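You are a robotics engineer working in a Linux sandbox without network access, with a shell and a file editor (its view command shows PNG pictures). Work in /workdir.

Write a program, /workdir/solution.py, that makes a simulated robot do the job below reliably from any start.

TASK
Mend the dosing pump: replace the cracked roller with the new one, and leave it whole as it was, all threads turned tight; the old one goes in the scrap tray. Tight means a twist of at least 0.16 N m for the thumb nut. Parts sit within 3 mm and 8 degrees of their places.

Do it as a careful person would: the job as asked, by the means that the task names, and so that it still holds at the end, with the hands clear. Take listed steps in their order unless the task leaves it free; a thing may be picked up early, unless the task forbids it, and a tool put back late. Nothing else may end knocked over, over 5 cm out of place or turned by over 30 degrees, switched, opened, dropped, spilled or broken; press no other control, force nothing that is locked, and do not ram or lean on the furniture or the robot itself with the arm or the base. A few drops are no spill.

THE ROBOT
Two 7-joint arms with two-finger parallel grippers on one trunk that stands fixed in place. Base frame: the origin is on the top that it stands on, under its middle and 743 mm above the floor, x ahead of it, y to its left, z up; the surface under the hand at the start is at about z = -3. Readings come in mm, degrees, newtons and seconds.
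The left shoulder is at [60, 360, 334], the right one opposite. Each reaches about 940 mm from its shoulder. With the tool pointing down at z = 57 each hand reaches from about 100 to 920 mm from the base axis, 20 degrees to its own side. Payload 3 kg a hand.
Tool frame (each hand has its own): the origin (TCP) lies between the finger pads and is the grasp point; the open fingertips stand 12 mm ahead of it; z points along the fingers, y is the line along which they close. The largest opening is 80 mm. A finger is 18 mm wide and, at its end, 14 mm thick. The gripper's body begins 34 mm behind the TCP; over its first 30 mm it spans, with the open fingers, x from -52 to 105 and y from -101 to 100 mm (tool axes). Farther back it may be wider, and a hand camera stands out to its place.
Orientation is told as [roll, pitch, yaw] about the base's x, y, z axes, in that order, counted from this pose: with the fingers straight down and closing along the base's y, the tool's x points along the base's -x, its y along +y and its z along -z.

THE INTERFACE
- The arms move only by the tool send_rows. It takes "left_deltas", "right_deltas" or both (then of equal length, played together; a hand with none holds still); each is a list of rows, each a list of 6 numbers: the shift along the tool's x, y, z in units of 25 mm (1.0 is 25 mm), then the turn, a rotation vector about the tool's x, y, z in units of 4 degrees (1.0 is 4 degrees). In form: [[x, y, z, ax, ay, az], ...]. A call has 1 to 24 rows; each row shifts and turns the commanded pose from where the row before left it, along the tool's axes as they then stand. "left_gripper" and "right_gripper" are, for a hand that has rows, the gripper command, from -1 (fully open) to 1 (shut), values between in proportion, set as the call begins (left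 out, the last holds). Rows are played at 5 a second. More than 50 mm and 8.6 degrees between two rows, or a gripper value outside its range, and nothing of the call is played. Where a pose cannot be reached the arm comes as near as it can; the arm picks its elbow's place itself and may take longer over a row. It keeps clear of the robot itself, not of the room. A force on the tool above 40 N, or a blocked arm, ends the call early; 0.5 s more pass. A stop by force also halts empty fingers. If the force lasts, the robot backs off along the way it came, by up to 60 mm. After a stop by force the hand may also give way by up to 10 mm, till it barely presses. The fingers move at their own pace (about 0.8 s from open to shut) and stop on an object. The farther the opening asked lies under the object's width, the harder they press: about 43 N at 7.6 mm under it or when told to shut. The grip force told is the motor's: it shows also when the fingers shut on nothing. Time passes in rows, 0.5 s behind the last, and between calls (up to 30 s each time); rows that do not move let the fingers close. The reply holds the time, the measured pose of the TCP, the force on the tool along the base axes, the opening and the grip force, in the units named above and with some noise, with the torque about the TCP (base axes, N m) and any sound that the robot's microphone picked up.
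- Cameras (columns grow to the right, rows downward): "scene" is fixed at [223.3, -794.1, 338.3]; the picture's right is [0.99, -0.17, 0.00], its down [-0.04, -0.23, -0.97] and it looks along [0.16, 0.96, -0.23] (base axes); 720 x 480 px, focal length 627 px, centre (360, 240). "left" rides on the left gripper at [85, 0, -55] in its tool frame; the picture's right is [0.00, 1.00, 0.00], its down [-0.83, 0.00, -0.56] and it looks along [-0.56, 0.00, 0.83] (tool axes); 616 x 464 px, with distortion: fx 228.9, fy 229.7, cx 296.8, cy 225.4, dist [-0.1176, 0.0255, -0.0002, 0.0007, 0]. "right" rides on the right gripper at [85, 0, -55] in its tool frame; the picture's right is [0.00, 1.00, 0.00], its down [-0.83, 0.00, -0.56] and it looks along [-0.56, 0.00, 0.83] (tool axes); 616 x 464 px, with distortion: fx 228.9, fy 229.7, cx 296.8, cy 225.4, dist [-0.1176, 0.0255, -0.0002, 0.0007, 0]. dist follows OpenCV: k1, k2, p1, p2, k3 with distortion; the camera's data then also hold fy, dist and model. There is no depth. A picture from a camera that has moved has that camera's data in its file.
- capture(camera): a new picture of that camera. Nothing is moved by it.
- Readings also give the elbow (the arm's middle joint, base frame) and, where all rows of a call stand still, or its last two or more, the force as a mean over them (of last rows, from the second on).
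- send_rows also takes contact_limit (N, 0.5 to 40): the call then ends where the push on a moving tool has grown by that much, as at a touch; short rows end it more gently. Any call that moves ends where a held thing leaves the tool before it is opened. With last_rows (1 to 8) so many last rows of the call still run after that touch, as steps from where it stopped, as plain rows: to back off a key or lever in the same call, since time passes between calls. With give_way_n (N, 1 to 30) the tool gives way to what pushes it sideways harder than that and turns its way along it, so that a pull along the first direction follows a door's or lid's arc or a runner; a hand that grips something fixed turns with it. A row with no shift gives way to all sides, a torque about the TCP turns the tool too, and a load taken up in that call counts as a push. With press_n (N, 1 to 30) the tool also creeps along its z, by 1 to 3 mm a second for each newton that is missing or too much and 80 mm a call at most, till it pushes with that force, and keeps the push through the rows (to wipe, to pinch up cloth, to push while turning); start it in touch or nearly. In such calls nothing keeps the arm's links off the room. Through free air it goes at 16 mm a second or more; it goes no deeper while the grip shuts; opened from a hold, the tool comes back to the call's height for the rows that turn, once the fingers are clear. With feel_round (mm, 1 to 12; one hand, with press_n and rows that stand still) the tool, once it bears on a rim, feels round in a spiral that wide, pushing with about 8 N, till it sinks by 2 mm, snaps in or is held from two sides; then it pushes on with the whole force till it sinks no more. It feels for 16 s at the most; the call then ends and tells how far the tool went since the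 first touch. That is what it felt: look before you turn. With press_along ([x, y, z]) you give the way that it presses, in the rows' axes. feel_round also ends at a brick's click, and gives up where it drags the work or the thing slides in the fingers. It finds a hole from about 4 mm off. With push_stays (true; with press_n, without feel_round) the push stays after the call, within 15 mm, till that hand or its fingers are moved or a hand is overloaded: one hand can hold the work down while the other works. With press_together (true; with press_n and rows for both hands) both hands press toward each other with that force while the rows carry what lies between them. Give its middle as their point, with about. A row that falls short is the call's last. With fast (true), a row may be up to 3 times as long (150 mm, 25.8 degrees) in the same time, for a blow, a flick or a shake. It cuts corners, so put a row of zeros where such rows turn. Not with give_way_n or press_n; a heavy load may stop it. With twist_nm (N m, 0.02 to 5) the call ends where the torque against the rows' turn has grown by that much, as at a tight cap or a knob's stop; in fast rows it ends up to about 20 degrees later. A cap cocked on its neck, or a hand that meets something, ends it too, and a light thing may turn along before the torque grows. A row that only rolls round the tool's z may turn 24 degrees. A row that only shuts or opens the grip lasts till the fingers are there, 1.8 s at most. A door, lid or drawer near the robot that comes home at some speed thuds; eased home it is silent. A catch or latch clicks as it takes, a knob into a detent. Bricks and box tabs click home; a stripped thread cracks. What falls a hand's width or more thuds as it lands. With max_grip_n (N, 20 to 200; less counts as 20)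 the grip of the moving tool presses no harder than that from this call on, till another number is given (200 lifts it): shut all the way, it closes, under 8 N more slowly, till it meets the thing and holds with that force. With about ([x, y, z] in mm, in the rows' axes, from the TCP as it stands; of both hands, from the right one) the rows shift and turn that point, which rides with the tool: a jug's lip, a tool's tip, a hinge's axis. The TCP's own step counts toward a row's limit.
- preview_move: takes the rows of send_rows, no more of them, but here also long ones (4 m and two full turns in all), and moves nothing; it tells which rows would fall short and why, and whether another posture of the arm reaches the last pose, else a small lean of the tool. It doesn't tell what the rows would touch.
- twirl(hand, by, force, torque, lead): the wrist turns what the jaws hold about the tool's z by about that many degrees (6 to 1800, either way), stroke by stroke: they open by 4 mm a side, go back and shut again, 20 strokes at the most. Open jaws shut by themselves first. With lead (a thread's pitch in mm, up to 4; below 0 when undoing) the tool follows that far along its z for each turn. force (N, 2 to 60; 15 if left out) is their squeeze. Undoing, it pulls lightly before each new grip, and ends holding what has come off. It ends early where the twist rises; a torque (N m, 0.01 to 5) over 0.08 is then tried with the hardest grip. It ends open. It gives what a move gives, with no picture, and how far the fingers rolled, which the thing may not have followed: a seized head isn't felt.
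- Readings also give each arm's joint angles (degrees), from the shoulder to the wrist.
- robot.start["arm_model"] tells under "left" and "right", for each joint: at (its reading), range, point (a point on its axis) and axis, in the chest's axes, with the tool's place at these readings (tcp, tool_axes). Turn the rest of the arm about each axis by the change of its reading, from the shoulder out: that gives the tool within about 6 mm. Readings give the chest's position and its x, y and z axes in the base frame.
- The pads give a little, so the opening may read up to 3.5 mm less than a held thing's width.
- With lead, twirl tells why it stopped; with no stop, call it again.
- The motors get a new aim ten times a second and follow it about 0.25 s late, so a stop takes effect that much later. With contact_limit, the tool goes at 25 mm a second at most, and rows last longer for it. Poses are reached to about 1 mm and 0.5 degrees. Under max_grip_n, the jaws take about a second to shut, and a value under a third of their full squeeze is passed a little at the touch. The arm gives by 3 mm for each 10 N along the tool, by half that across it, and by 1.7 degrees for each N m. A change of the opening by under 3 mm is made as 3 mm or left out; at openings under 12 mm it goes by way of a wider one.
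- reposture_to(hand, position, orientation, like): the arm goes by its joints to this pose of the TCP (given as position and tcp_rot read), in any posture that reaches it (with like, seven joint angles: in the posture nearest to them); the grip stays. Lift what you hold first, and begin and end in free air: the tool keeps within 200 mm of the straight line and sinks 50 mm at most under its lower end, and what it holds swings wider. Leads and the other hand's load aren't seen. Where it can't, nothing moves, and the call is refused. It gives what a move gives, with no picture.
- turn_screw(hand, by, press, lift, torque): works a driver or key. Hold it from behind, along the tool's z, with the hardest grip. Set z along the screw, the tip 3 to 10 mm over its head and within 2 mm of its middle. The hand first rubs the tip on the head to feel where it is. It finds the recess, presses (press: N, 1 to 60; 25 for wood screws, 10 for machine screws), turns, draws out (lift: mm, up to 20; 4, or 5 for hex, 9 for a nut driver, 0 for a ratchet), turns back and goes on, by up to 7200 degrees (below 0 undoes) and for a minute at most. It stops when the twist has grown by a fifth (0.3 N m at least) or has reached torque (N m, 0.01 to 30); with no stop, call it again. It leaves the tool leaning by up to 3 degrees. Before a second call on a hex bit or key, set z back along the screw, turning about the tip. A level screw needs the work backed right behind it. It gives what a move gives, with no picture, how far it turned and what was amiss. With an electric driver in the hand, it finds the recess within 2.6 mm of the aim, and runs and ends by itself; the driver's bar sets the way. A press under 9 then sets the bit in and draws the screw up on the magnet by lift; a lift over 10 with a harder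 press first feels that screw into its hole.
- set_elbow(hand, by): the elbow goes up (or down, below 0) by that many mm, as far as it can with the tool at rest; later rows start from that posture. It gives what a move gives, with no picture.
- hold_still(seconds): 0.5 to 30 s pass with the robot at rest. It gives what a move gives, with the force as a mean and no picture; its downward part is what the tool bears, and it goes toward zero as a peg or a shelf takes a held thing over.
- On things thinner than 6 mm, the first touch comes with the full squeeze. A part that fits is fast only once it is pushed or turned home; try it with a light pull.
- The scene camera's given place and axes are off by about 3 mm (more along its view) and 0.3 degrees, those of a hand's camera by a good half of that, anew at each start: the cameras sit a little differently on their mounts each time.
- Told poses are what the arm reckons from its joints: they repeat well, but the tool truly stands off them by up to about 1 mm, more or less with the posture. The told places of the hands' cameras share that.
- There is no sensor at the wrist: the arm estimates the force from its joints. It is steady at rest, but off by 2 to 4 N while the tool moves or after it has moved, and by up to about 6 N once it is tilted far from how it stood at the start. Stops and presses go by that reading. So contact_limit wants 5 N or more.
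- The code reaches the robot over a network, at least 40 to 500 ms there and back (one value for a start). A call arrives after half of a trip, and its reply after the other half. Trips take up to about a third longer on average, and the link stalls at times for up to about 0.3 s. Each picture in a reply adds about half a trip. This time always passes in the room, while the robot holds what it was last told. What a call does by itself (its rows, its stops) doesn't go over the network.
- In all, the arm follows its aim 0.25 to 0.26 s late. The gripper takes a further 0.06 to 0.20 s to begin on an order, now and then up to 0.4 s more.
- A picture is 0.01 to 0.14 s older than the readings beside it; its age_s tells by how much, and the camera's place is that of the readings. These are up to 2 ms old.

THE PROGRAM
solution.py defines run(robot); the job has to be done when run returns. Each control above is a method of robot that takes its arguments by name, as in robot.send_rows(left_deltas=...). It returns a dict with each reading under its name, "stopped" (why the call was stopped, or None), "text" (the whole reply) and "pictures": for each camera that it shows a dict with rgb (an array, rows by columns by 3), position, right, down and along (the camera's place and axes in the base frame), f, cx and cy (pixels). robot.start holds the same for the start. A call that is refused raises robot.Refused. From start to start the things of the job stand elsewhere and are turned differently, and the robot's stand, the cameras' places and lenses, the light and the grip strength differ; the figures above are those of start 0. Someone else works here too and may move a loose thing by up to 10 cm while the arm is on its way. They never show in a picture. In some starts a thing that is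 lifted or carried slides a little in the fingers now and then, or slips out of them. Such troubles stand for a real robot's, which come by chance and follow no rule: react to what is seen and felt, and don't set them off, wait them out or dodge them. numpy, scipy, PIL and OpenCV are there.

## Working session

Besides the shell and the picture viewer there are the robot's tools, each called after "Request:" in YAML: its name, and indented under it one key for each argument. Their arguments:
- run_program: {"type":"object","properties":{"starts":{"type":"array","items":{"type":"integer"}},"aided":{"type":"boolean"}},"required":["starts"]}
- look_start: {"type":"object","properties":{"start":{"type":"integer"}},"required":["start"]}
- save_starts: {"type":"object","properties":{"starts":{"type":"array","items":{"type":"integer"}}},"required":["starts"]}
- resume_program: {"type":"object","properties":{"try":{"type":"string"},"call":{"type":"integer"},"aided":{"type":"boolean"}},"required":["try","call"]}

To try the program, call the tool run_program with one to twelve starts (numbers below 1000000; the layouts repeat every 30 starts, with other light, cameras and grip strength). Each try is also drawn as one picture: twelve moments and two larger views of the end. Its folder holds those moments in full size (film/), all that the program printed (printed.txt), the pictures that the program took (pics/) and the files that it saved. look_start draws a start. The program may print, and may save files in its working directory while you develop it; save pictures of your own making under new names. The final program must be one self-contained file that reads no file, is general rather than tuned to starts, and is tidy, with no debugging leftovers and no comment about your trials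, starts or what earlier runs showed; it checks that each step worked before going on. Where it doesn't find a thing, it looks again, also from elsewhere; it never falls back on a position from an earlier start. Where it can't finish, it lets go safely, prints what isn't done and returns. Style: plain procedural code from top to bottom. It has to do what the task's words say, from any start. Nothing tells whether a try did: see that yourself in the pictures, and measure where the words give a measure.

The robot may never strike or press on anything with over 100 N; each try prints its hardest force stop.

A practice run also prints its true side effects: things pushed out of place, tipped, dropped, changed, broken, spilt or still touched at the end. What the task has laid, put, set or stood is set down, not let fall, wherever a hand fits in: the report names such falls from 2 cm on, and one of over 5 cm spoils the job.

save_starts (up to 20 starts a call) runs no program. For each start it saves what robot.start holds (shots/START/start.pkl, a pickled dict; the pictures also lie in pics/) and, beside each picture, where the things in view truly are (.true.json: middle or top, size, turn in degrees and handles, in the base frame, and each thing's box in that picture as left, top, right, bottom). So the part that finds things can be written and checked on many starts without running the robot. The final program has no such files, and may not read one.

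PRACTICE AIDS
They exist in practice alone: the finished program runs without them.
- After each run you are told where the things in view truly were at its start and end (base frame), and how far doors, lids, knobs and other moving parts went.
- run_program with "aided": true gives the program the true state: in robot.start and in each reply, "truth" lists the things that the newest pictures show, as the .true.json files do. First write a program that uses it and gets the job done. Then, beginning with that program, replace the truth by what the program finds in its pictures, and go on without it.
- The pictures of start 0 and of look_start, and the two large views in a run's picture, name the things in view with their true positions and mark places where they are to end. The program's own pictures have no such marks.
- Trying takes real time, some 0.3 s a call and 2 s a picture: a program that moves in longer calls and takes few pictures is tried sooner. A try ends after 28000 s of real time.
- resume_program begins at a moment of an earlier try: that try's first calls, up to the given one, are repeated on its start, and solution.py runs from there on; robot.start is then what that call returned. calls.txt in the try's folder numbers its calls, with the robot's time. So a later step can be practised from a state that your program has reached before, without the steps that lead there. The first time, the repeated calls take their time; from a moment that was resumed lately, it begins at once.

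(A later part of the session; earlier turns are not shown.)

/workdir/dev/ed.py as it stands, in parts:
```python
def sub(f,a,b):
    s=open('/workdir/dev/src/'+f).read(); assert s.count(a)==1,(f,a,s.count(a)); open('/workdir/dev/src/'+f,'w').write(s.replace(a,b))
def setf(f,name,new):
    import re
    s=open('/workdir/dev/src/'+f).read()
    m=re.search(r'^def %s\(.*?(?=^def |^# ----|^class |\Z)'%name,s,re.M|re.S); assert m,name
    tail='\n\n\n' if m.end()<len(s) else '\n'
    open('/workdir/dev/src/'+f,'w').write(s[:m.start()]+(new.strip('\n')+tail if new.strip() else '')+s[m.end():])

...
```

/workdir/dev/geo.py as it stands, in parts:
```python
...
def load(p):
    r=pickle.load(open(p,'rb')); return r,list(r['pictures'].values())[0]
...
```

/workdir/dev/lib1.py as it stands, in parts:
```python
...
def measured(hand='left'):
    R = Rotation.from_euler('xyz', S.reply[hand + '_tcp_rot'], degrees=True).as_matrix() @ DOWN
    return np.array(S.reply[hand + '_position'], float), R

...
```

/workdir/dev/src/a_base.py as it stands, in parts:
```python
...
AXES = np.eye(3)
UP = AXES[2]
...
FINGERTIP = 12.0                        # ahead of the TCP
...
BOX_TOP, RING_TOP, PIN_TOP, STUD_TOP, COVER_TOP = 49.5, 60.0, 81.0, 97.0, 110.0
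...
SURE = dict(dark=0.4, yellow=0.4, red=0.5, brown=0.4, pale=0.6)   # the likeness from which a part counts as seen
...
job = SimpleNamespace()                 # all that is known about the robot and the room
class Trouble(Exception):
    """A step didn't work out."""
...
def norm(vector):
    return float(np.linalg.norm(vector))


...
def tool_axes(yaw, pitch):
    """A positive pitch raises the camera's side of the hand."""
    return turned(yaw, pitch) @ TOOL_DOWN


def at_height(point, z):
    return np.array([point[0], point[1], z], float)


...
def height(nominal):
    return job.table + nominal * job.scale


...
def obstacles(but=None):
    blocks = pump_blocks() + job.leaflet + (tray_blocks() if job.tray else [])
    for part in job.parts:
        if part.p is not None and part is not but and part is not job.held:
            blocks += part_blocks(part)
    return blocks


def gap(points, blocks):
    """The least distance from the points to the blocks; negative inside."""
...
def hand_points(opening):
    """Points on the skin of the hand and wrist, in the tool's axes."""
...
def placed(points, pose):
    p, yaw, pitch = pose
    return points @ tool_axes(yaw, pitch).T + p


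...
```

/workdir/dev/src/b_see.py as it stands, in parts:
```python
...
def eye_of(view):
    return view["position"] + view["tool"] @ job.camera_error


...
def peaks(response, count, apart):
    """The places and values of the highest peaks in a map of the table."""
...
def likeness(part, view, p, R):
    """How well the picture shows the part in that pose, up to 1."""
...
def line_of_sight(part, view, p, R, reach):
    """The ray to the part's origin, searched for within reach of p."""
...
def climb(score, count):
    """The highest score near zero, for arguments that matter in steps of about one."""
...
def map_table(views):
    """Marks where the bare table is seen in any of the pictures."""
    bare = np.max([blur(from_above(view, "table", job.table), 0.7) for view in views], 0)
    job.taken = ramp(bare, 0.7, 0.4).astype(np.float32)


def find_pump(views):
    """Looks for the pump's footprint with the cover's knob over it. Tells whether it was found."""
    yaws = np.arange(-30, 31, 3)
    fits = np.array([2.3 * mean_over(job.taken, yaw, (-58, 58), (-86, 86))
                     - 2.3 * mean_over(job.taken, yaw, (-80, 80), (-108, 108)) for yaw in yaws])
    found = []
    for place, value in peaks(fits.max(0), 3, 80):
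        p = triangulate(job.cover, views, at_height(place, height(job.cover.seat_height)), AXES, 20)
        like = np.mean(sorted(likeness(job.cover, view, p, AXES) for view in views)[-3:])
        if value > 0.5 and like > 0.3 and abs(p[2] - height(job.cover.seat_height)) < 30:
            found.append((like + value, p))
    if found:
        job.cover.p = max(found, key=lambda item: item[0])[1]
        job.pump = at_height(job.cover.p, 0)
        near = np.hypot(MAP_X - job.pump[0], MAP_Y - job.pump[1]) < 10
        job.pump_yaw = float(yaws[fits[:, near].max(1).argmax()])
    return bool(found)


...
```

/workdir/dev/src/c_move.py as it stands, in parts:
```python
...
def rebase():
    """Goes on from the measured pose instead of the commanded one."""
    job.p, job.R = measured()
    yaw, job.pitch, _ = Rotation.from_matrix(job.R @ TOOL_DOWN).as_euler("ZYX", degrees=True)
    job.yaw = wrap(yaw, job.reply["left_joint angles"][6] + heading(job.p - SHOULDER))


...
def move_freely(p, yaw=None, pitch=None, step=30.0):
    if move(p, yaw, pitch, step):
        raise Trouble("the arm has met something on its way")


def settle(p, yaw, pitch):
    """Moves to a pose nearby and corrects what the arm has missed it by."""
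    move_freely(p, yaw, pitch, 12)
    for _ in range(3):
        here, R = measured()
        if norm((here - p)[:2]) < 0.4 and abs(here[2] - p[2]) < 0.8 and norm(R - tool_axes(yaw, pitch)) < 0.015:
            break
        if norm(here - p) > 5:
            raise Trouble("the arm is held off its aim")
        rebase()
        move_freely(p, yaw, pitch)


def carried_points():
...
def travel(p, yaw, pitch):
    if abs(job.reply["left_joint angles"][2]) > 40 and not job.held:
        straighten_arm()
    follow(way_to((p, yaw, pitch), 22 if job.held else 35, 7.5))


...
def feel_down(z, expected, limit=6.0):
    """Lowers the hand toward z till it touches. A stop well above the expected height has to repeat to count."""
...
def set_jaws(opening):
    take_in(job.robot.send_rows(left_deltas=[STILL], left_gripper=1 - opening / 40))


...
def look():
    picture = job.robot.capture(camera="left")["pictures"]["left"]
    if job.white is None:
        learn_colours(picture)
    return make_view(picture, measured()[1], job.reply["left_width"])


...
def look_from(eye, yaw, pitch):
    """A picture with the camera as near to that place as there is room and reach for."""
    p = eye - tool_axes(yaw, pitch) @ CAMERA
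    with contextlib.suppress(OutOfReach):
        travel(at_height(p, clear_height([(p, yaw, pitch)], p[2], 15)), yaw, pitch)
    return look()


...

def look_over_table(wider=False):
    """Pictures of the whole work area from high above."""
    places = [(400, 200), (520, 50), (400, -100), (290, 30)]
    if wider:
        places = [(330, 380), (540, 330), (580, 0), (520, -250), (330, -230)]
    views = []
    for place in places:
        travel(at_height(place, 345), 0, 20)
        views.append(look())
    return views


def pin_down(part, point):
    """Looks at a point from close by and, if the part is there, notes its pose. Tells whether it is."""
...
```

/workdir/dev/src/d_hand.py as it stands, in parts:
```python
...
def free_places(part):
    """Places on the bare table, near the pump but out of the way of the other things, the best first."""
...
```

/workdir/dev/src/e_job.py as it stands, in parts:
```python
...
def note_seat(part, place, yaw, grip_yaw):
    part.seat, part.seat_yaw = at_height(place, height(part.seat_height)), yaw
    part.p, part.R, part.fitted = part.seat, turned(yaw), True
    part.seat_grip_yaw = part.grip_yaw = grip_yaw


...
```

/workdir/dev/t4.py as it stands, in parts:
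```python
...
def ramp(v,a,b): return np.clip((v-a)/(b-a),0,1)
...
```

```bash
cd /workdir; cat dev/src/d_hand.py
```

```text
# ---------------------------------------------------------------- picking up and setting down

def over_seat(part):
    return part.seat is not None and norm((part.p - part.seat)[:2]) < 3 and tilt_of(part.R[:, 2]) < 7


def in_yaw_range(yaw, period=360.0):
    """The yaws within the wrist's range that are the same as this one."""
    return np.arange(wrap(yaw, YAW_RANGE[0] + period / 2, period), YAW_RANGE[1], period)


def grip_pose(part, axis, yaw, pitch, aside=0.0):
    """Where the TCP stands to grip the part, whose upper end lies toward axis, that far off the pads' middle."""
    across, _, ahead = tool_axes(yaw, pitch).T
    slant = norm(np.cross(axis, ahead))
    past_middle = -part.tip * job.scale * (1 - slant) + 7 * slant
    p = part.p + 3 * slant * axis + (past_middle - FINGERTIP) * ahead + aside * across
    corner = FINGERTIP * -ahead[2] + 9 * norm(ahead[:2])
    return at_height(p, max(p[2], part.p[2] - lowest(part, part.R) + corner + 1.5)), yaw, pitch


def backed_off(pose, distance):
    p, yaw, pitch = pose
    return p - distance * tool_axes(yaw, pitch)[:, 2], yaw, pitch


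def grip_choices(part):
    """(cost, axis, yaw, pitch): the ways to grip the part; those along its axis cost least."""
    axis, choices = part.R[:, 2], []
    tilt = tilt_of(axis)
    if tilt < 30:
        yaws = in_yaw_range(heading(part.R[:, 0]), 60) if part is job.plate else in_yaw_range(part.grip_yaw, 15)
        choices += [(3 * tilt + 3 * abs(pitch) + abs(yaw - part.grip_yaw) / 10, axis, yaw, pitch)
                    for yaw in yaws for pitch in (0, -15, 15, 30, 40)]
    if tilt >= 7:
        for end in [axis, -axis] if tilt > 60 and len(part.body) == 1 else [axis]:
            for turn, limit in ((0, PITCH_RANGE[1]), (180, PITCH_RANGE[0])):
                for yaw, share in itertools.product(in_yaw_range(heading(end) + turn), (1, 0.67, 0.33, 0)):
                    pitch = share * np.clip(limit, -tilt, tilt)
                    choices.append((tilt - abs(pitch) + abs(yaw) / 20, end, yaw, pitch))
    return choices


def choose_grip(part):
    """The best grip that has room and is within reach, as (axis, pose)."""
    if over_seat(part):
        return UP, grip_pose(part, UP, part.seat_grip_yaw, 0)
    points, blocks, ranked = hand_points(opening_for(part)), obstacles(but=part), []
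    for (cost, axis, yaw, pitch), aside in itertools.product(grip_choices(part), (0, -4, 4)):
        pose = grip_pose(part, axis, yaw, pitch, aside)
        room = gap(np.vstack([placed(points, pose), placed(points, backed_off(pose, 42))]), blocks)
        cost += 200 * sum(abs(yaw - bad[1]) + abs(pitch - bad[2]) < 25 and norm(pose[0] - bad[0]) < 20
                          for bad in job.failed_grips)
        cost += 4 * max(0, -slack(pose))
        if room > 0:
            ranked.append((cost + 8 * abs(aside) + 3 * max(0, 10 - room) + 30 * max(0, 3 - room), axis, pose))
    for _, axis, pose in sorted(ranked, key=lambda choice: choice[0]):
        if reachable(backed_off(pose, 42), pose):
            return axis, pose
    raise Trouble(f"there is no room to grip the {part.name}")


def still_there(part):
    """A last look before the fingers go down round the part."""
    view = look()
    if not in_sight(eye_of(view), part.p, 0.5 * min(part.radius, 14)):
        return True
    p = triangulate(part, [view], part.p, part.R, 8)
    p, _, likes = refine(part, [view], p, part.R, AXES[:2])
    return norm(p - part.p) < 3.5 and likes[0] > 0.6 * SURE[part.colour]


def note_hold(part):
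    """Notes how the part sits in the closed fingers, which have centred and squared it."""
    p, R = measured()
    attitude = R.T @ part.R
    square = Rotation.align_vectors([attitude[:, 2] * [1, 0, 1]], [attitude[:, 2]])[0].as_matrix()
    job.held, part.fitted = part, False
    job.hold = SimpleNamespace(p=R.T @ (part.p - p) * [1, 0, 1], R=square @ attitude, pitch=job.pitch, bias=0)
    part.p, part.R = p + R @ job.hold.p, R @ job.hold.R


def go_round(part, pose):
    """Brings the open fingers to their grip pose, by feel and slowly at the end."""
    near = (job.p, job.yaw, job.pitch)
    way = route(near, backed_off(pose, 5), 4)[1:] + route(backed_off(pose, 5), pose, 1.3)[1:]
    if play(way, contact_limit=7):
        if norm(job.p - pose[0]) > 2.5:
            raise Trouble(f"the fingers have met something on the way to the {part.name}")
        pose = (at_height(pose[0], max(pose[0][2], job.p[2] + 0.5)), *pose[1:])
    settle(*pose)


def pick_up(part):
    """Grips the part and lifts it clear. Tells whether it was still where it had been seen."""
    set_jaws(opening_for(part))
    axis, pose = choose_grip(part)
    if axis @ part.R[:, 2] < 0:
        part.R = part.R @ TOOL_DOWN
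    travel(*backed_off(pose, 42))
    settle(*backed_off(pose, 34))
    if not part.fitted and not still_there(part):
        return False
    job.failed_grips.append(pose)
    go_round(part, pose)
    set_jaws(0)
    if abs(job.reply["left_width"] - part.width * job.scale) > 3:
        set_jaws(opening_for(part))
        part.fitted = False
        raise Trouble(f"the fingers have missed the {part.name}")
    job.failed_grips.pop()
    note_hold(part)
    part.grip_yaw = pose[1]
    lift_clear()
    return True


def lift_clear():
    """Draws the part straight up, slowly at first: it may sit tight on a pin or in its seat."""
    start = job.p
    if job.held is not job.old and in_sight(placed(CAMERA, (start, job.yaw, job.pitch)), job.held.p, 8):
        job.hold.bias = seen_in_hand()
    move_freely(start + 12 * UP, step=2)
    move_freely(start + 32 * UP, step=5)


def upright_pitch():
    """The pitch of the tool at which the part in the hand stands upright."""
    return float(np.degrees(np.arctan2(job.hold.R[0, 2], -job.hold.R[2, 2])))


def seen_in_hand():
    """How much farther out of the fingers a picture shows the held part than it is thought to sit."""
    part, view = job.held, look()
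    mark = job.bore if part is job.new else part
    return max(np.arange(-5, 12, 0.25), key=lambda out: likeness(mark, view, part.p + out * view["tool"][:, 2], part.R))


def has_slid():
    """Looks whether the part has slid in the fingers, and if so notes how it sits now."""
    shift = seen_in_hand() - job.hold.bias
    if shift > 1.6:
        job.hold.p = job.hold.p + shift * UP
        take_in(job.reply)
    return shift > 1.6


def held_squarely():
    depth = FINGERTIP + job.held.tip * job.scale
    return abs(job.hold.pitch) + abs(upright_pitch()) < 4 and abs(job.hold.p[0]) < 2 and -3 < job.hold.p[2] - depth < 5.5


def pose_for(point, yaw, pitch):
    """The pose of the tool that brings the origin of the held part to that point."""
    return point - tool_axes(yaw, pitch) @ job.hold.p, yaw, pitch


def resting_pose(place, support, yaw, pitch):
    return pose_for(at_height(place, support + lowest(job.held, tool_axes(yaw, pitch) @ job.hold.R)), yaw, pitch)


def set_down(pose):
    """Lowers the held part till it touches, and lets go."""
    p, yaw, pitch = pose
    travel(p + 15 * UP, yaw, pitch)
    feel_down(p[2] - 10, p[2])
    part = job.held
    let_go()
    if tilt_of(part.R[:, 2]) < 35:
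        part.R = turned(heading(part.R[:, 0]))
    move_freely(*backed_off((job.p, yaw, pitch), 25), step=12)


def free_places(part):
    """Places on the bare table, near the pump but out of the way of the other things, the best first."""
    bare = cv2.distanceTransform((job.taken < 0.5).astype(np.uint8), cv2.DIST_L2, 5) * CELL
    reach = np.hypot(MAP_X - SHOULDER[0], MAP_Y - SHOULDER[1])
    cost = np.hypot(MAP_X - job.pump[0], MAP_Y - job.pump[1]) + np.maximum(0, 370 - reach)
    others = [(other.p, other is job.cover) for other in job.parts
              if other is not part and other.p is not None and not other.fitted]
    for p, tall in others + [(job.tray.p, False)]:
        apart = 170 if tall or part is job.cover else 90
        cost += 3 * np.maximum(0, apart - np.hypot(MAP_X - p[0], MAP_Y - p[1]))
    cost += np.maximum(0, MAP_X - job.pump[0])
    usable = (bare > part.radius + 20) & (reach > 320) & (reach < 700) & (MAP_X > 190)
    return [place for place, value in peaks(np.where(usable, -cost, -np.inf), 150, 14) if value > -np.inf]


def lay_aside():
    """Sets the held part down on the table: upright if the wrist can right it, else as it lay."""
    part, wanted = job.held, upright_pitch()
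    pitch = np.clip(wanted, *PITCH_RANGE)
    later = [0]
    if abs(wanted - pitch) > 31:
        pitch, later = job.hold.pitch, [PITCH_RANGE[1]]
    hand, blocks = hand_points(opening_for(part)), obstacles()
    yaws = sorted(in_yaw_range(part.grip_yaw, 30), key=lambda yaw: abs(yaw - part.grip_yaw) + abs(yaw + 40))[:6]
    for place, yaw in itertools.product(free_places(part), yaws):
        pose = resting_pose(place, job.table, yaw, pitch)
        cloud = [placed(hand, (pose[0], yaw, lean)) for lean in [pitch] + later] + [placed(held_points(), pose)]
        if slack(pose) > 0 and gap(np.vstack(cloud), blocks) > 15 and reachable((pose[0] + 15 * UP, yaw, pitch), pose):
            part.grip_yaw = yaw
            return set_down(pose)
    raise Trouble(f"there is no room to set the {part.name} down")


def fetch(part):
    """Ends with the loose part in the hand, held any way round."""
    for _ in range(4):
        if not part.fitted:
            locate(part)
            if norm(part.p - job.tray.p) < 130:
                look_at_tray()
        if pick_up(part):
            return
    raise Trouble(f"the {part.name} doesn't stay where it was seen")


def bring_over_seat(part, entry):
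    """Ends with the part held squarely, with its foot just over the nominal height entry above its seat."""
    for _ in range(8):
        if job.held is None:
            fetch(part)
        while held_squarely():
            yaw = part.seat_grip_yaw
            if part in (job.cover, job.plate):
                yaw = wrap(part.seat_yaw + job.yaw - heading(part.R[:, 0]), np.mean(YAW_RANGE))
                yaw = min(in_yaw_range(yaw, 120), key=lambda other: abs(other - yaw))
            point = at_height(part.seat, height(entry + part.foot))
            travel(*pose_for(point + 12 * UP, yaw, upright_pitch()))
            if not has_slid():
                return settle(*pose_for(point + 3 * UP, yaw, upright_pitch()))
        lay_aside()
    raise Trouble(f"the {part.name} can't be held squarely")
```

```bash
cd /workdir; cat dev/src/e_job.py; cat dev/src/z_harness.py; cat dev/build.py dev/ed.py
```

```text
# ---------------------------------------------------------------- the steps of the job

def survey():
    """Finds the pump, the leaflet, the scrap tray and, roughly, the new roller."""
    views = []
    for wider in (False, True):
        views += look_over_table(wider)
        map_table(views)
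        if find_pump(views) and find_tray(views):
            job.table = job.cover.p[2] - job.cover.seat_height
            find_leaflet()
            job.new.p = next(iter(sightings(job.new, views)), None)
            return
    raise Trouble("the pump or the scrap tray is nowhere to be seen")


def sight_knob(views):
    """Finds the knob and, from pictures with the hand turned differently, how far the camera is off sideways."""
    cover, rows, values = job.cover, [], []
    job.camera_error = np.zeros(3)
    for view in views:
        ray = line_of_sight(cover, view, cover.p, AXES, 12)
        if ray is None:
            raise Trouble("the cover's knob isn't in the picture")
        across = AXES - np.outer(ray, ray)
        rows.append(across @ np.c_[AXES, -view["tool"][:, :2]])
        values.append(across @ eye_of(view))
    rough = np.linalg.lstsq(np.vstack(rows), np.concatenate(values), rcond=None)[0]

    def score(u):
        job.camera_error, job.scale = np.r_[rough[3:] + u[3:5], 0], 1 + 0.025 * u[5]
        return np.mean([likeness(cover, view, rough[:3] + u[:3], AXES) for view in views])

    best = climb(score, 6)
    if score(best) < SURE["dark"] or norm(job.camera_error) > 9:
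        raise Trouble("the cover's knob can't be made out")
    cover.p = rough[:3] + best[:3]


def touch(point):
    """Feels with the fingertips for the height of a surface that is thought to be at that point."""
    p = point + FINGERTIP * UP
    travel(p + 16 * UP, 0, 0)
    settle(p + 12 * UP, 0, 0)
    if not feel_down(p[2] - 10, p[2] + 3) or abs(job.p[2] - p[2]) > 9:
        raise Trouble("the fingers don't find a surface where it was seen")
    z = job.p[2] - FINGERTIP
    move_freely(job.p + 10 * UP)
    return z


def measure_pump():
    """Finds the pump's axis by sight, and its height and the table's by touch."""
    cover = job.cover
    set_jaws(50)
    views = [look_from(cover.p + 130 * UP, 0, 0)]
    for yaw in (-160, 0):
        travel(cover.p + 42 * UP, yaw, 0)
        views.append(look())
    sight_knob(views)
    job.pump = at_height(cover.p, 0)
    top = touch(cover.p + (COVER_TOP - cover.seat_height) * job.scale * UP)
    job.table = top - COVER_TOP * job.scale
    hand, blocks = hand_points(50), obstacles()
    bare = [at_height(place, job.table) for place in free_places(job.nut)
            if gap(placed(hand, (at_height(place, job.table + FINGERTIP), 0, 0)), blocks) > 15]
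    if not bare:
        raise Trouble("there is no room to feel for the table")
    table = touch(bare[0])
    if abs((top - table) / COVER_TOP - job.scale) > 0.05:
        raise Trouble("the pump isn't as high as it looks")
    job.table, job.scale = table, (top - table) / COVER_TOP
    job.camera_error[2] = cover.p[2] - height(cover.seat_height)
    note_seat(cover, job.pump, 0, 0)


def note_seat(part, place, yaw, grip_yaw):
    part.seat, part.seat_yaw = at_height(place, height(part.seat_height)), yaw
    part.p, part.R, part.fitted = part.seat, turned(yaw), True
    part.seat_grip_yaw = part.grip_yaw = grip_yaw


def take_off(part):
    """Takes a part off the pump and lays it on the table."""
    if job.held is None:
        if not part.fitted:
            locate(part)
            if support_at(part.p) == job.table:
                return
        fetch(part)
    lay_aside()


def take_cover_off():
    take_off(job.cover)


def sight_on_axis(part, views, turns=()):
    """The pose of a part that sits on the pump's axis, if the pictures show it there."""
    start = at_height(job.pump, height(part.seat_height))
    R = max((turned(yaw) for yaw in (range(0, 120, 10) if part is job.plate else [0])),
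            key=lambda R: sum(likeness(part, view, start, R) for view in views))
    p, R, likes = refine(part, views, triangulate(part, views, start, R, 6), R, AXES, turns)
    if np.median(likes) < SURE[part.colour] or norm((p - start)[:2]) > 2.5:
        raise Trouble(f"the {part.name} isn't to be seen on the pump")
    return p, R


def twirl(**options):
    job.reply = job.robot.twirl(hand="left", **options)
    rebase()
    return job.reply["stopped"] or ""


def nut_rise():
    """Looks how far the nut between the open fingers stands over its seat."""
    view, nut = look(), job.nut
    guess = max((nut.seat + rise * UP for rise in range(-2, 13)), key=lambda p: likeness(nut, view, p, AXES))
    p, _, likes = refine(nut, [view], guess, AXES, [UP, view["tool"][:, 1]])
    if likes[0] < SURE["yellow"] or norm((p - nut.seat)[:2]) > 2.5:
        nut.fitted = False
        raise Trouble("the thumb nut has left the stud")
    nut.p = at_height(nut.seat, p[2])
    return proud_by(nut)


def reach_for_nut():
    pose = grip_pose(job.nut, UP, job.nut.seat_grip_yaw, 0)
    if norm(job.p - pose[0]) < 8:
        return settle(pose[0], job.yaw, 0)
    set_jaws(opening_for(job.nut))
    travel(*backed_off(pose, 22))
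    settle(*backed_off(pose, 16))
    go_round(job.nut, pose)


def unscrew_nut():
    """Turns the nut off the stud and ends holding it."""
    nut = job.nut
    for _ in range(9):
        reach_for_nut()
        if "come off" in twirl(by=-1500, force=30, torque=1.0, lead=-THREAD_PITCH):
            nut.p = at_height(measured()[0], job.p[2] - FINGERTIP - nut.tip * job.scale)
            note_hold(nut)
            return lift_clear()
        nut_rise()
    raise Trouble("the thumb nut doesn't come off")


def take_nut_off():
    nut = job.nut
    if nut.seat is None:
        p, _ = sight_on_axis(nut, look_closely(at_height(job.pump, height(nut.seat_height))))
        job.pump = at_height((job.pump + p) / 2, 0)
        note_seat(nut, job.pump, 0, 0)
    if nut.fitted:
        unscrew_nut()
    take_off(nut)


def take_plate_off():
    plate = job.plate
    if plate.seat is None:
        p, R = sight_on_axis(plate, look_closely(at_height(job.pump, height(plate.seat_height))), [UP])
        yaw = heading(R[:, 0])
        note_seat(plate, p, yaw, wrap(yaw, -45, 120))
        job.pins = [at_height(p + PIN_CIRCLE * job.scale * toward(yaw + turn), height(job.old.seat_height))
                    for turn in (0, 120, 240)]
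    take_off(plate)


def find_cracked_roller():
    """The cracked roller is the discoloured one."""
    views = look_closely(at_height(job.pump, height(job.old.seat_height)))
    face = job.scale * disc(7, 11, 11)[0][None]
    stains = [np.mean([np.median(sample(view, "warmth", pin + face) - 0.3 * sample(view, "light", pin + face))
                       for view in views]) for pin in job.pins]
    if max(stains) - np.median(stains) < 0.15:
        raise Trouble("the cracked roller can't be told from the others")
    pin = job.pins[np.argmax(stains)]
    yaw = wrap(heading(job.pump - pin), -60, 180)
    note_seat(job.old, pin, 0, yaw)
    job.new.seat, job.new.seat_grip_yaw = job.old.seat, yaw


def look_at_tray():
    """Finds the tray again from close by, as it may have been moved."""
    for _ in range(4):
        last = job.tray.p
        if not find_tray([look_from(at_height(last, height(190)) - [45, 0, 0], 0, 0)]):
            find_tray(look_over_table())
        elif norm(job.tray.p - last) < 10:
            return
    raise Trouble("the scrap tray is nowhere to be seen")


def in_tray(part):
    inside = np.abs(turned(job.tray.yaw).T @ (part.p - job.tray.p))[:2] < job.tray.half - 5
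    return inside.all() and part.p[2] < height(24)


def lower_into_tray():
    hand, blocks = hand_points(opening_for(job.old)), obstacles()
    nearer = toward(heading(job.pump - job.tray.p))
    for pitch, shift, yaw in itertools.product((0, -15, 15, -28), (0, 15), (0, -45, -90, 30, -135, -180)):
        pose = resting_pose(job.tray.p + shift * nearer, height(4), yaw, pitch)
        if gap(placed(hand, pose), blocks) > 5 and reachable((pose[0] + 15 * UP, yaw, pitch), pose):
            return set_down(pose)
    raise Trouble("the hand can't get into the scrap tray")


def scrap_cracked_roller():
    old = job.old
    for _ in range(4):
        if job.held is None and not old.fitted:
            locate(old)
            look_at_tray()
            if in_tray(old):
                return
        if job.held is None:
            fetch(old)
        look_at_tray()
        lower_into_tray()
    raise Trouble("the cracked roller isn't in the scrap tray")


def proud_by(part):
    """How far the part in the hand still stands over its seat."""
    return part.p[2] - part.seat[2]


def lower_to(part, proud):
    """Lowers the held part till it stands that far over its seat, or touches."""
    z = job.p[2] - proud_by(part) + proud
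    feel_down(z, max(z, job.p[2] - proud_by(part)), 9)


def feed_on(part, proud, enough):
    """Lowers the held part toward its seat. Where it lands on an edge above enough, it tries round about."""
    start, yaw, pitch = job.p, job.yaw, job.pitch
    for radius, way in [(0, 0), (1.5, 0), (1.5, 180), (1.5, 90), (1.5, 270)] + [(3, way) for way in range(30, 360, 60)]:
        settle(start + radius * toward(way), yaw, pitch)
        lower_to(part, proud)
        if proud_by(part) < enough:
            return
        move_freely(at_height(job.p, start[2]), step=4)
    raise Trouble(f"the {part.name} doesn't find the way onto its seat")


def push_home(part, newtons):
    press(newtons, rows=10)
    if proud_by(part) > 3:
        raise Trouble(f"the {part.name} doesn't go onto its seat")
    let_go()
    check_seated(part)


def check_seated(part):
    """Looks whether the part that was let go sits at its place."""
    part.p, part.R = part.seat, turned(part.seat_yaw)
    views = look_closely(part.seat)
    p, _, likes = refine(part, views, triangulate(part, views, part.p, part.R, 5), part.R, AXES)
    if norm(p - part.seat) > 3 or np.median(likes) < 0.7 * SURE[part.colour]:
        raise Trouble(f"the {part.name} doesn't sit at its place")
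    part.fitted = True


def fit_new_roller():
    """On its pin, the roller's foot is tilted inward so that it passes the tube instead of landing on it."""
    new = job.new
    bring_over_seat(new, PIN_TOP)
    yaw, pitch = job.yaw, job.pitch
    feed_on(new, 11, 18)
    inward = np.sign(toward(yaw) @ (job.pump - new.seat))
    move(*pose_for(new.p, yaw, pitch - 5 * inward), contact_limit=15)
    lower_to(new, 2.5)
    move(*pose_for(new.p, yaw, pitch - inward), contact_limit=15)
    push_home(new, 12)


def refit_plate():
    plate = job.plate
    bring_over_seat(plate, STUD_TOP)
    yaw = job.yaw
    feed_on(plate, -3, 10)
    for turn in (3, -3, 6, -6):
        if proud_by(plate) > 2.5:
            move(job.p + 2 * UP, yaw + turn, contact_limit=15)
            lower_to(plate, -3)
    push_home(plate, 15)


def twist_on_nut():
    """Turns the nut on with the hardest grip. The twist that it stands is what the reading drops by on letting go."""
    reach_for_nut()
    set_jaws(0)
    move(job.p, job.yaw - 6)
    move(job.p, job.yaw - 6)
    take_in(job.robot.hold_still(seconds=0.5))
    loaded = job.reply["left_ft_torque"][2]
    set_jaws(opening_for(job.nut))
    return loaded - job.reply["left_ft_torque"][2]


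def screw_nut_on():
    nut = job.nut
    if not nut.fitted:
        bring_over_seat(nut, STUD_TOP)
        if not feel_down(job.p[2] - 12, job.p[2] - 3, 8):
            raise Trouble("the thumb nut doesn't meet the stud")
        job.held, nut.fitted = None, True
    for calls in range(8):
        if job.reply["left_width"] > nut.width * job.scale + 5:
            reach_for_nut()
        stopped = twirl(by=1800, force=15, torque=NUT_TORQUE, lead=THREAD_PITCH)
        rise = nut_rise()
        if "torque asked" in stopped and rise < 2 and any(twist_on_nut() > 0.2 for _ in range(4)):
            return check_seated(nut)
        if calls > 0 and rise > 7.5:
            nut.fitted = False
            raise Trouble("the thumb nut doesn't take the thread")
    raise Trouble("the thumb nut doesn't come tight")


def refit_cover():
    cover = job.cover
    bring_over_seat(cover, RING_TOP)
    feed_on(cover, -2, 4.5)
    press(30, rows=12)
    if "snap" not in job.reply["text"] and proud_by(cover) > 0.7:
        raise Trouble("the cover doesn't snap home")
    let_go()
    check_seated(cover)


def draw_back():
    """Frees the hand after a step has gone wrong."""
    rebase()
    with contextlib.suppress(OutOfReach):
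        move(job.p + 30 * UP, step=5)
    if job.held:
        lay_aside()


def carry_out(step):
    """Tries a step till it works. Tells whether it did."""
    for _ in range(6):
        try:
            if job.tangled:
                draw_back()
                job.tangled = False
            step()
            return True
        except (Trouble, job.robot.Refused) as trouble:
            print(f"Trying again: {trouble}.")
            job.tangled = True
    return False


def retire():
    """Takes the hand away from the work."""
    move_freely(at_height(job.p, max(job.p[2], job.table + 240)))


def run(robot):
    job.__dict__.update(robot=robot, reply=robot.start, yaw=0.0, held=None, tangled=False, failed_grips=[],
                        white=None, camera_error=np.zeros(3), scale=1.0, table=0.0,
                        pump=None, pins=[], leaflet=[], tray=None)
    make_parts()
    park_right_arm()
    rebase()
    steps = [("finding the things on the table", survey),
             ("measuring the pump", measure_pump),
             ("taking the cover off", take_cover_off),
             ("taking the thumb nut off", take_nut_off),
             ("taking the rotor plate off", take_plate_off),
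             ("finding the cracked roller", find_cracked_roller),
             ("putting the cracked roller in the scrap tray", scrap_cracked_roller),
             ("fitting the new roller", fit_new_roller),
             ("putting the rotor plate back", refit_plate),
             ("screwing the thumb nut tight", screw_nut_on),
             ("putting the cover back", refit_cover)]
    while steps and carry_out(steps[0][1]):
        steps.pop(0)
    carry_out(retire)
    print("Not done: " + ", ".join(task for task, _ in steps) + "." if steps else "The pump is mended.")


# ================= practice harness (not in the final file)
import pickle as _pk, time as _time, traceback as _tb, sys as _sys, functools as _ft
_L = open('log.txt', 'w'); _T = {}; _REC = []; _SNAP = []; _N = SimpleNamespace(all=0, calls=0, pics=0, depth=0, clock=0)
def _log(*a):
    _L.write('  ' * _N.depth + ' '.join(str(x) for x in a) + '\n'); _L.flush()
def _r(x, n=1): return np.round(np.asarray(x, float), n).tolist()
_NAMES = {'cover': 'pump cover'}
def _truth_origin(part):
    t = _T.get(_NAMES.get(part.name, part.name))
    if not t: return None
    c = np.array(t['centre'])
    if part.name == 'cover' and t['tilt'] < 20: c[2] = t['foot_top_z'][1] - 6 * job.scale
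    if part.name == 'rotor plate': c = c - 4.2 * job.scale * toward(t['yaw'] - 90)
    return c, t['tilt'], t['yaw']
class _Proxy:
    def __init__(s, robot):
        s._r = robot; s.start = robot.start; s.Refused = robot.Refused
    def __getattr__(s, name):
        def call(**kw):
            r = getattr(s._r, name)(**kw)
            _N.all += 1
            if name != 'preview_move': _N.calls += 1
            for t in r.get('truth') or []: _T[t['name']] = t
            rec = {k: v for k, v in r.items() if k != 'pictures'}
            if name == 'capture':
                _N.pics += 1
                pic = dict(r['pictures']['left']); cv2.imwrite('v%03d.png' % _N.pics, pic.pop('rgb')[..., ::-1]); rec['pic'] = pic; rec['n'] = _N.pics
                rec['R'] = measured()[1]; rec['width'] = job.reply['left_width']; rec['tcp'] = measured()[0]
                rec['state'] = dict(white=job.white, table_tint=getattr(job, 'table_tint', None), camera_error=job.camera_error.copy(), scale=job.scale, table=job.table)
                _log('. pic', _N.pics, 'call', _N.calls)
            elif name == 'preview_move':
                if 'short' in r['text']: _log('. preview', len(kw['left_deltas']), r['text'][:130].replace('\n', ' '))
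            else:
                _N.clock = r['clock']
                ex = [l for l in r['text'].split('\n') if not l.startswith(('left_', 'right_', 'chest', 'clock', 'left joints', 'right joints', 'stops so far'))]
                o = {k: v for k, v in kw.items() if 'deltas' not in k}
                h = ''
                if job.held and r.get('truth') and any(t['name'] == _NAMES.get(job.held.name, job.held.name) for t in r['truth']):
                    c, ti, ya = _truth_origin(job.held); R = Rotation.from_euler('xyz', r['left_tcp_rot'], degrees=True).as_matrix() @ TOOL_DOWN
                    h = 'HOLD %s err %s tilt %s' % (job.held.name, _r(R.T @ (c - r['left_position']) - job.hold.p), ti)
                _log('. %d %.0fs' % (_N.calls, r['clock']), name[:5], len(kw.get('left_deltas', [])), o or '', r['left_position'], r['left_tcp_rot'], 'q%s' % _r(r['left_joint angles'], 0)[:3] if abs(r['left_joint angles'][2]) > 40 else '', 'F', _r(r.get('left_mean force', r['left_contact_force']), 0), 'w', r['left_width'], 'T%s' % r['left_ft_torque'][2] if name == 'hold_still' or 'twist_nm' in kw else '', ex or '', h)
            _REC.append((name, rec))
            return r
        return call
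def _fmt(a):
    if isinstance(a, SimpleNamespace): return getattr(a, 'name', 'ns')
    if isinstance(a, np.ndarray): return str(_r(a)) if a.size <= 6 else 'R(t%.1f y%.1f)' % (tilt_of(a[:, 2]), heading(a[:, 0])) if a.shape == (3, 3) else 'arr'
    if isinstance(a, (list, tuple)): return '[' + ','.join(_fmt(x) for x in a[:4]) + ']'
    if isinstance(a, dict): return 'view'
    if isinstance(a, float): return '%.2f' % a
    return getattr(a, '__name__', str(a))
def _trace(name):
    f = globals()[name]
    @_ft.wraps(f)
    def g(*a, **k):
        tag = ''
        if _N.depth == 0 or name in ('feed_on', 'pick_up', 'lay_aside', 'locate', 'check_seated'):
            st = {k: v for k, v in job.__dict__.items() if k not in ('robot', 'reply')}
            _SNAP.append((_N.all, name, _pk.dumps(st))); tag = '@%d' % _N.all
        _log('>', name, *[_fmt(x) for x in a], tag); _N.depth += 1; t0 = _time.process_time()
        try:
            out = f(*a, **k)
        except Trouble as e:
            _log('!! TROUBLE', e); raise
        finally:
            _N.depth -= 1
        extra = ''
        part = a[0] if a and isinstance(a[0], SimpleNamespace) else job.cover if name in ('measure_pump', 'survey') else None
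        if part is not None and part.p is not None and name in ('pin_down', 'note_seat', 'measure_pump', 'survey', 'check_seated', 'bring_over_seat', 'feed_on') and _truth_origin(part):
            c, ti, ya = _truth_origin(part); extra = 'EST %s %s err %s truetilt %s' % (part.name, _r(part.p), _r(part.p - c), ti)
        if name in ('measure_pump', 'survey'): extra += ' scale %.3f table %.1f cam %s' % (job.scale, job.table, _r(job.camera_error))
        if out is not None or extra: _log('<', name, _fmt(out), extra)
        return out
    globals()[name] = g
for _n in _TRACED: _trace(_n)
_run = run
def run(robot):
    proxy = _Proxy(robot)
    try:
        _before(proxy)
        _resumed(proxy) if _resumed else _run(proxy)
    except Exception:
        _log(_tb.format_exc()); print(_tb.format_exc()[-700:])
    print('clock', _N.clock, 'cpu %.0f' % _time.process_time())
    _pk.dump(_REC, open('rec.pkl', 'wb')); _pk.dump(_SNAP, open('snap.pkl', 'wb'))
_resumed = None

import sys,glob,re
core=''.join(open(f).read() for f in sorted(glob.glob('/workdir/dev/src/[a-y]_*.py')))
if sys.argv[1]=='debug':
    names='survey measure_pump sight_knob take_cover_off take_nut_off take_plate_off find_cracked_roller scrap_cracked_roller fit_new_roller refit_plate screw_nut_on refit_cover retire locate pin_down exact_pose sightings choose_grip still_there pick_up seen_in_hand has_slid twist_on_nut touch lay_aside set_down bring_over_seat feed_on push_home straighten_arm check_seated nut_rise sight_on_axis note_seat look_at_tray find_tray refine draw_back'.split()
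    extra=''.join(open(f).read() for f in sys.argv[2:])
    defs=set(re.findall(r'^def (\w+)',core,re.M))
    core+='\n_TRACED=%r\ndef _before(robot): pass\n'%[n for n in names if n in defs]+open('/workdir/dev/src/z_harness.py').read()+extra
open('/workdir/solution.py','w').write(core)
compile(core,'solution.py','exec')
def sub(f,a,b):
    s=open('/workdir/dev/src/'+f).read(); assert s.count(a)==1,(f,a,s.count(a)); open('/workdir/dev/src/'+f,'w').write(s.replace(a,b))
def setf(f,name,new):
    import re
    s=open('/workdir/dev/src/'+f).read()
    m=re.search(r'^def %s\(.*?(?=^def |^# ----|^class |\Z)'%name,s,re.M|re.S); assert m,name
    tail='\n\n\n' if m.end()<len(s) else '\n'
    open('/workdir/dev/src/'+f,'w').write(s[:m.start()]+(new.strip('\n')+tail if new.strip() else '')+s[m.end():])

A,B,C,D,J='a_base.py','b_see.py','c_move.py','d_hand.py','e_job.py'
```

```bash
cd /workdir/dev; cat > /tmp/p40.py <<'EOF'
exec(open('ed.py').read())
sub(B,"ramp(bare, 0.7, 0.4)","ramp(bare, 0.95, 0.75)")
sub(B,"peaks(fits.max(0), 3, 80)","peaks(fits.max(0), 8, 60)")
sub(B,"if value > 0.5 and like > 0.3 and","if value > 0.3 and like > 0.3 and")
setf(C,'look_over_table','''
def look_over_table(wider=False):
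    """Pictures of the whole work area from high above."""
    places = [(400, 200), (520, 50), (400, -100), (290, 30)]
    if wider:
        places = [(380, 380), (540, 330), (560, 0), (440, -200), (310, -200)]
    views = []
    for place in places:
        with contextlib.suppress(OutOfReach):
            travel(at_height(place, 345), 0, 20)
        views.append(look())
    return views
''')
setf(J,'sight_knob','''
def sight_knob():
    """Finds the knob and, from pictures with the hand turned differently, how far the camera is off its mount."""
    cover = job.cover
    views = [look_from(cover.p + 130 * UP, 0, 0)]
    for yaw in (-160, 0):
        travel(cover.p + 42 * UP, yaw, 0)
        views.append(look())
    job.camera_error = np.zeros(3)
    rows, values = [0.1 * np.eye(5)[2:]], [np.zeros(3)]
    for view in views:
        ray = line_of_sight(cover, view, cover.p, AXES, 12)
        if ray is None:
            raise Trouble("the cover's knob isn't in the picture")
        across = AXES - np.outer(ray, ray)
        rows.append(across @ np.c_[AXES[:, :2], -view["tool"]])
        values.append(across @ (eye_of(view) - cover.p))
    rough = np.linalg.lstsq(np.vstack(rows), np.concatenate(values), rcond=None)[0]

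    def likes(u):
        job.camera_error = u[2:]
        return [likeness(cover, view, cover.p + u[:2] @ AXES[:2], AXES) for view in views]

    best = rough + climb(lambda u: sum(likes(rough + u)), 5)
    if min(likes(best)) < 0.75 * SURE["dark"] or norm(job.camera_error) > 9:
        job.camera_error = np.zeros(3)
        raise Trouble("the cover's knob can't be made out")
    job.pump = at_height(cover.p[:2] + best[:2], 0)
    note_seat(cover, job.pump, 0, 0)
''')
setf(J,'touch','''
def touch(point):
    """Feels with the fingertips for the height of a surface that is thought to be at that point."""
    p = point + FINGERTIP * UP
    travel(p + 20 * UP, 0, 0)
    settle(p + 15 * UP, 0, 0)
    if not feel_down(p[2] - 15, p[2] + 3) or abs(job.p[2] - p[2]) > 13:
        raise Trouble("the fingers don't find a surface where it was seen")
    z = job.p[2] - FINGERTIP
    move_freely(job.p + 10 * UP)
    return z
''')
setf(J,'measure_pump','''
def measure_pump():
    """Finds the heights of the cover and of the table by touch."""
    cover, opening = job.cover, 54
    set_jaws(opening)
    top = touch(cover.p + (COVER_TOP - cover.seat_height) * UP)
    job.table = top - COVER_TOP
    hand, blocks = hand_points(opening), obstacles()
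    bare = [at_height(place, job.table) for place in free_places(job.nut)
            if gap(placed(hand, (at_height(place, job.table + FINGERTIP), 0, 0)), blocks) > 15]
    if not bare:
        raise Trouble("there is no room to feel for the table")
    table = touch(bare[0])
    job.table, job.scale = table, (top - table) / COVER_TOP
    cover.p = at_height(cover.p, height(cover.seat_height))
''')
sub(J,'''             ("taking the cover off", take_cover_off),''','''             ("finding the pump's axis", sight_knob),
             ("taking the cover off", take_cover_off),''')
sub('z_harness.py',"job.cover if name in ('measure_pump', 'survey')","job.cover if name in ('sight_knob', 'survey')")
sub('z_harness.py',"'note_seat', 'measure_pump', 'survey'","'note_seat', 'sight_knob', 'survey'")
sub('z_harness.py',"if name in ('measure_pump', 'survey'): extra","if name in ('sight_knob', 'survey'): extra")
setf(C,'settle','''
def settle(p, yaw, pitch):
    """Moves to a pose nearby and corrects what the arm has missed it by."""
    move_freely(p, yaw, pitch, 12)
    for _ in range(3):
        here, R = measured()
        if norm((here - p)[:2]) < 0.4 and abs(here[2] - p[2]) < 0.8 and norm(R - tool_axes(yaw, pitch)) < 0.015:
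            return
        rebase()
        move_freely(p, yaw, pitch, 3)
    if norm(measured()[0] - p) > 3:
        raise Trouble("the arm is held off its aim")
''')
EOF
python /tmp/p40.py; cat /workdir/shots/0/*.true.json 2>/dev/null | head -5; ls /workdir/shots /workdir/start0/pics | head -50
```

```text
/workdir/shots:
0
1
10
11
12
13
14
15
16
17
18
19
2
20
21
22
23
24
25
26
27
28
29
3
30
31
32
33
34
35
36
37
38
39
4
5
6
7
8
9

/workdir/start0/pics:
000_left.json
000_left.png
000_right.json
000_right.png
000_scene.json
000_scene.png
```

```bash
cd /workdir; find shots/0 -type f; python - <<'EOF'
import json,glob
for f in glob.glob('/workdir/shots/0/**/*scene*.true.json',recursive=True):
    d=json.load(open(f))
    for t in (d if isinstance(d,list) else d.get('things',d)): print(t)
EOF
cd dev; python build.py debug
```

```text
shots/0/start.pkl
shots/0/pics/000_scene.png
shots/0/pics/000_left.json
shots/0/pics/000_left.png
shots/0/pics/000_scene.json
shots/0/pics/000_scene.true.json
shots/0/pics/000_right.true.json
shots/0/pics/000_right.png
shots/0/pics/000_left.true.json
shots/0/pics/000_right.json
{'name': 'new roller', 'centre': [164.0, 62.0, 8.0], 'size': [20.0, 20.0, 22.0], 'yaw': -17.0, 'tilt': 0, 'foot_top_z': [-3.0, 19.0], 'box': [211, 318, 225, 337]}
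{'name': 'pump roller', 'centre': [370.0, 84.0, 61.0], 'size': [20.0, 20.0, 22.0], 'yaw': -94.0, 'tilt': 0, 'foot_top_z': [50.0, 72.0], 'box': [353, 273, 366, 286]}
{'name': 'pump roller', 'centre': [373.0, 116.0, 61.0], 'size': [20.0, 20.0, 22.0], 'yaw': -94.0, 'tilt': 0, 'foot_top_z': [50.0, 72.0]}
{'name': 'rotor plate', 'centre': [358.0, 101.0, 79.0], 'size': [47.0, 43.0, 15.0], 'yaw': -94.0, 'tilt': 0, 'foot_top_z': [72.0, 87.0], 'box': [335, 261, 364, 275]}
{'name': 'thumb nut', 'centre': [362.0, 101.0, 93.0], 'size': [29.0, 29.0, 15.0], 'yaw': -94.0, 'tilt': 0, 'foot_top_z': [85.0, 100.0], 'box': [342, 250, 362, 263]}
{'name': 'pump cover', 'centre': [362.0, 101.0, 86.0], 'size': [90.0, 90.0, 78.0], 'yaw': -94.0, 'tilt': 0, 'foot_top_z': [46.0, 125.0], 'box': [322, 235, 382, 296]}
{'name': 'cracked roller', 'centre': [344.0, 102.0, 61.0], 'size': [20.0, 20.0, 22.0], 'yaw': -94.0, 'tilt': 0, 'foot_top_z': [50.0, 72.0], 'box': [333, 271, 346, 286]}
{'name': 'scrap', 'top': [341.0, -178.0, 1.0], 'size': [110.0, 91.0], 'yaw': -97.0}
{'name': 'leaflet', 'centre': [631.0, 137.0, 132.0], 'size': [427.0, 196.0, 270.0], 'yaw': -78.0, 'tilt': 0, 'foot_top_z': [-3.0, 267.0], 'box': [401, 128, 656, 360]}
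{'name': 'scrap tray', 'centre': [341.0, -178.0, 10.0], 'size': [116.0, 97.0, 26.0], 'yaw': -97.0, 'tilt': 0, 'foot_top_z': [-3.0, 24.0], 'box': [328, 362, 424, 434]}
```

Request:
run_program:
  starts: [18,2,10,7]
  aided: true

```text
start 18: the program ran to its end; ended at 770 s after 968 calls; force stops 0; side effects: none; picture: runs/028_start18/film.png
truly, at the start (base frame, mm): new roller middle [214.0, 258.0, 1.0], turned 30.0 degrees; pump roller middle [262.0, 117.0, 52.0], turned -83.0 degrees; pump roller middle [259.0, 148.0, 52.0], turned -83.0 degrees; rotor plate middle [247.0, 131.0, 70.0], turned -83.0 degrees; thumb nut middle [252.0, 132.0, 83.0], turned -83.0 degrees; pump cover middle [252.0, 132.0, 76.0], turned -83.0 degrees; cracked roller middle [234.0, 130.0, 52.0], turned -83.0 degrees; scrap top [283.0, -146.0, -5.0], turned -86.0 degrees; leaflet middle [475.0, 160.0, 117.0], turned -86.0 degrees
truly, at the end (base frame, mm): new roller middle [214.0, 258.0, 1.0], turned 30.0 degrees; pump roller middle [262.0, 117.0, 52.0], turned -83.0 degrees; pump roller middle [259.0, 148.0, 52.0], turned -83.0 degrees; rotor plate middle [189.0, -225.0, -2.0], turned -24.0 degrees; thumb nut middle [356.0, -60.0, -2.0], turned 75.0 degrees; pump cover middle [191.0, -25.0, 29.0], turned -113.0 degrees; cracked roller middle [287.0, -147.0, 5.0], turned -91.0 degrees; scrap top [283.0, -146.0, -5.0], turned -86.0 degrees; leaflet middle [475.0, 160.0, 117.0], turned -86.0 degrees; scrap tray middle [283.0, -146.0, 4.0], turned -86.0 degrees
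Trying again: the arm is held off its aim.
Trying again: there is no room to grip the new roller.
Trying again: there is no room to grip the new roller.
Trying again: there is no room to grip the new roller.
Trying again: there is no room to grip the new roller.
Trying again: there is no room to grip the new roller.
Trying again: there is no room to grip the new roller.
Not done: fitting the new roller, putting the rotor plate back, screwing the thumb nut tight, putting the cover back.
clock 770.4 cpu 121

start 2: the program ran to its end; ended at 877 s after 424 calls; force stops 0; side effects: none; picture: runs/028_start2/film.png
truly, at the start (base frame, mm): new roller middle [392.0, 70.0, 4.0], turned -98.0 degrees; pump roller middle [316.0, 9.0, 55.0], turned -95.0 degrees; pump roller middle [319.0, 40.0, 55.0], turned -95.0 degrees; rotor plate middle [304.0, 26.0, 73.0], turned -95.0 degrees; thumb nut middle [309.0, 25.0, 86.0], turned -95.0 degrees; pump cover middle [309.0, 25.0, 79.0], turned -95.0 degrees; cracked roller middle [291.0, 27.0, 55.0], turned -95.0 degrees; scrap top [282.0, -253.0, -2.0], turned -98.0 degrees; leaflet middle [549.0, 52.0, 121.0], turned -84.0 degrees; scrap tray middle [282.0, -253.0, 8.0], turned -98.0 degrees
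truly, at the end (base frame, mm): new roller middle [291.0, 27.0, 55.0], turned -50.0 degrees; pump roller middle [316.0, 9.0, 55.0], turned -95.0 degrees; pump roller middle [319.0, 40.0, 55.0], turned -95.0 degrees; rotor plate middle [304.0, 26.0, 73.0], turned -96.0 degrees; thumb nut middle [309.0, 25.0, 86.0], turned 115.0 degrees; pump cover middle [309.0, 25.0, 79.0], turned -96.0 degrees; cracked roller middle [284.0, -254.0, 9.0], turned -90.0 degrees; scrap top [282.0, -253.0, -2.0], turned -98.0 degrees; leaflet middle [549.0, 52.0, 121.0], turned -84.0 degrees; scrap tray middle [282.0, -253.0, 8.0], turned -98.0 degrees
The pump is mended.
clock 876.9 cpu 18

start 10: the program ran to its end; ended at 1020 s after 394 calls; force stops 0; side effects: none; picture: runs/028_start10/film.png
truly, at the start (base frame, mm): pump roller middle [373.0, -42.0, 52.0], turned -86.0 degrees; pump roller middle [371.0, -11.0, 52.0], turned -86.0 degrees; rotor plate middle [359.0, -28.0, 69.0], turned -86.0 degrees; thumb nut middle [363.0, -27.0, 82.0], turned -86.0 degrees; pump cover middle [363.0, -27.0, 75.0], turned -86.0 degrees; cracked roller middle [345.0, -29.0, 52.0], turned -86.0 degrees; scrap top [381.0, -307.0, -5.0], turned -89.0 degrees; leaflet middle [577.0, -89.0, 132.0], turned -86.0 degrees; scrap tray middle [381.0, -307.0, 5.0], turned -89.0 degrees
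truly, at the end (base frame, mm): new roller middle [345.0, -29.0, 52.0], turned 133.0 degrees; pump roller middle [373.0, -42.0, 52.0], turned -86.0 degrees; pump roller middle [371.0, -12.0, 52.0], turned -86.0 degrees; rotor plate middle [358.0, -28.0, 69.0], turned -86.0 degrees; thumb nut middle [363.0, -27.0, 82.0], turned -37.0 degrees; pump cover middle [363.0, -27.0, 75.0], turned -86.0 degrees; cracked roller middle [385.0, -307.0, 5.0], turned -90.0 degrees; scrap top [381.0, -307.0, -5.0], turned -89.0 degrees; leaflet middle [577.0, -89.0, 132.0], turned -86.0 degrees; scrap tray middle [381.0, -307.0, 5.0], turned -89.0 degrees
The pump is mended.
clock 1020.1 cpu 16

start 7: the program ran to its end; ended at 735 s after 413 calls; force stops 0; side effects: none; picture: runs/028_start7/film.png
truly, at the start (base frame, mm): new roller middle [236.0, 335.0, 5.0], turned -149.0 degrees; pump roller middle [292.0, 48.0, 55.0], turned -85.0 degrees; pump roller middle [290.0, 79.0, 55.0], turned -85.0 degrees; rotor plate middle [278.0, 62.0, 73.0], turned -85.0 degrees; thumb nut middle [282.0, 62.0, 86.0], turned -85.0 degrees; pump cover middle [282.0, 62.0, 79.0], turned -85.0 degrees; cracked roller middle [264.0, 61.0, 55.0], turned -85.0 degrees; scrap top [307.0, -217.0, -2.0], turned -88.0 degrees; leaflet middle [550.0, 40.0, 132.0], turned -65.0 degrees
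truly, at the end (base frame, mm): new roller middle [264.0, 61.0, 55.0], turned -119.0 degrees; pump roller middle [292.0, 48.0, 55.0], turned -85.0 degrees; pump roller middle [290.0, 79.0, 55.0], turned -85.0 degrees; rotor plate middle [278.0, 62.0, 73.0], turned -86.0 degrees; thumb nut middle [282.0, 62.0, 86.0], turned -109.0 degrees; pump cover middle [282.0, 62.0, 79.0], turned -85.0 degrees; cracked roller middle [310.0, -217.0, 9.0], turned -90.0 degrees; scrap top [307.0, -217.0, -2.0], turned -88.0 degrees; leaflet middle [550.0, 40.0, 132.0], turned -65.0 degrees; scrap tray middle [307.0, -217.0, 8.0], turned -88.0 degrees
The pump is mended.
clock 735.2 cpu 43
```

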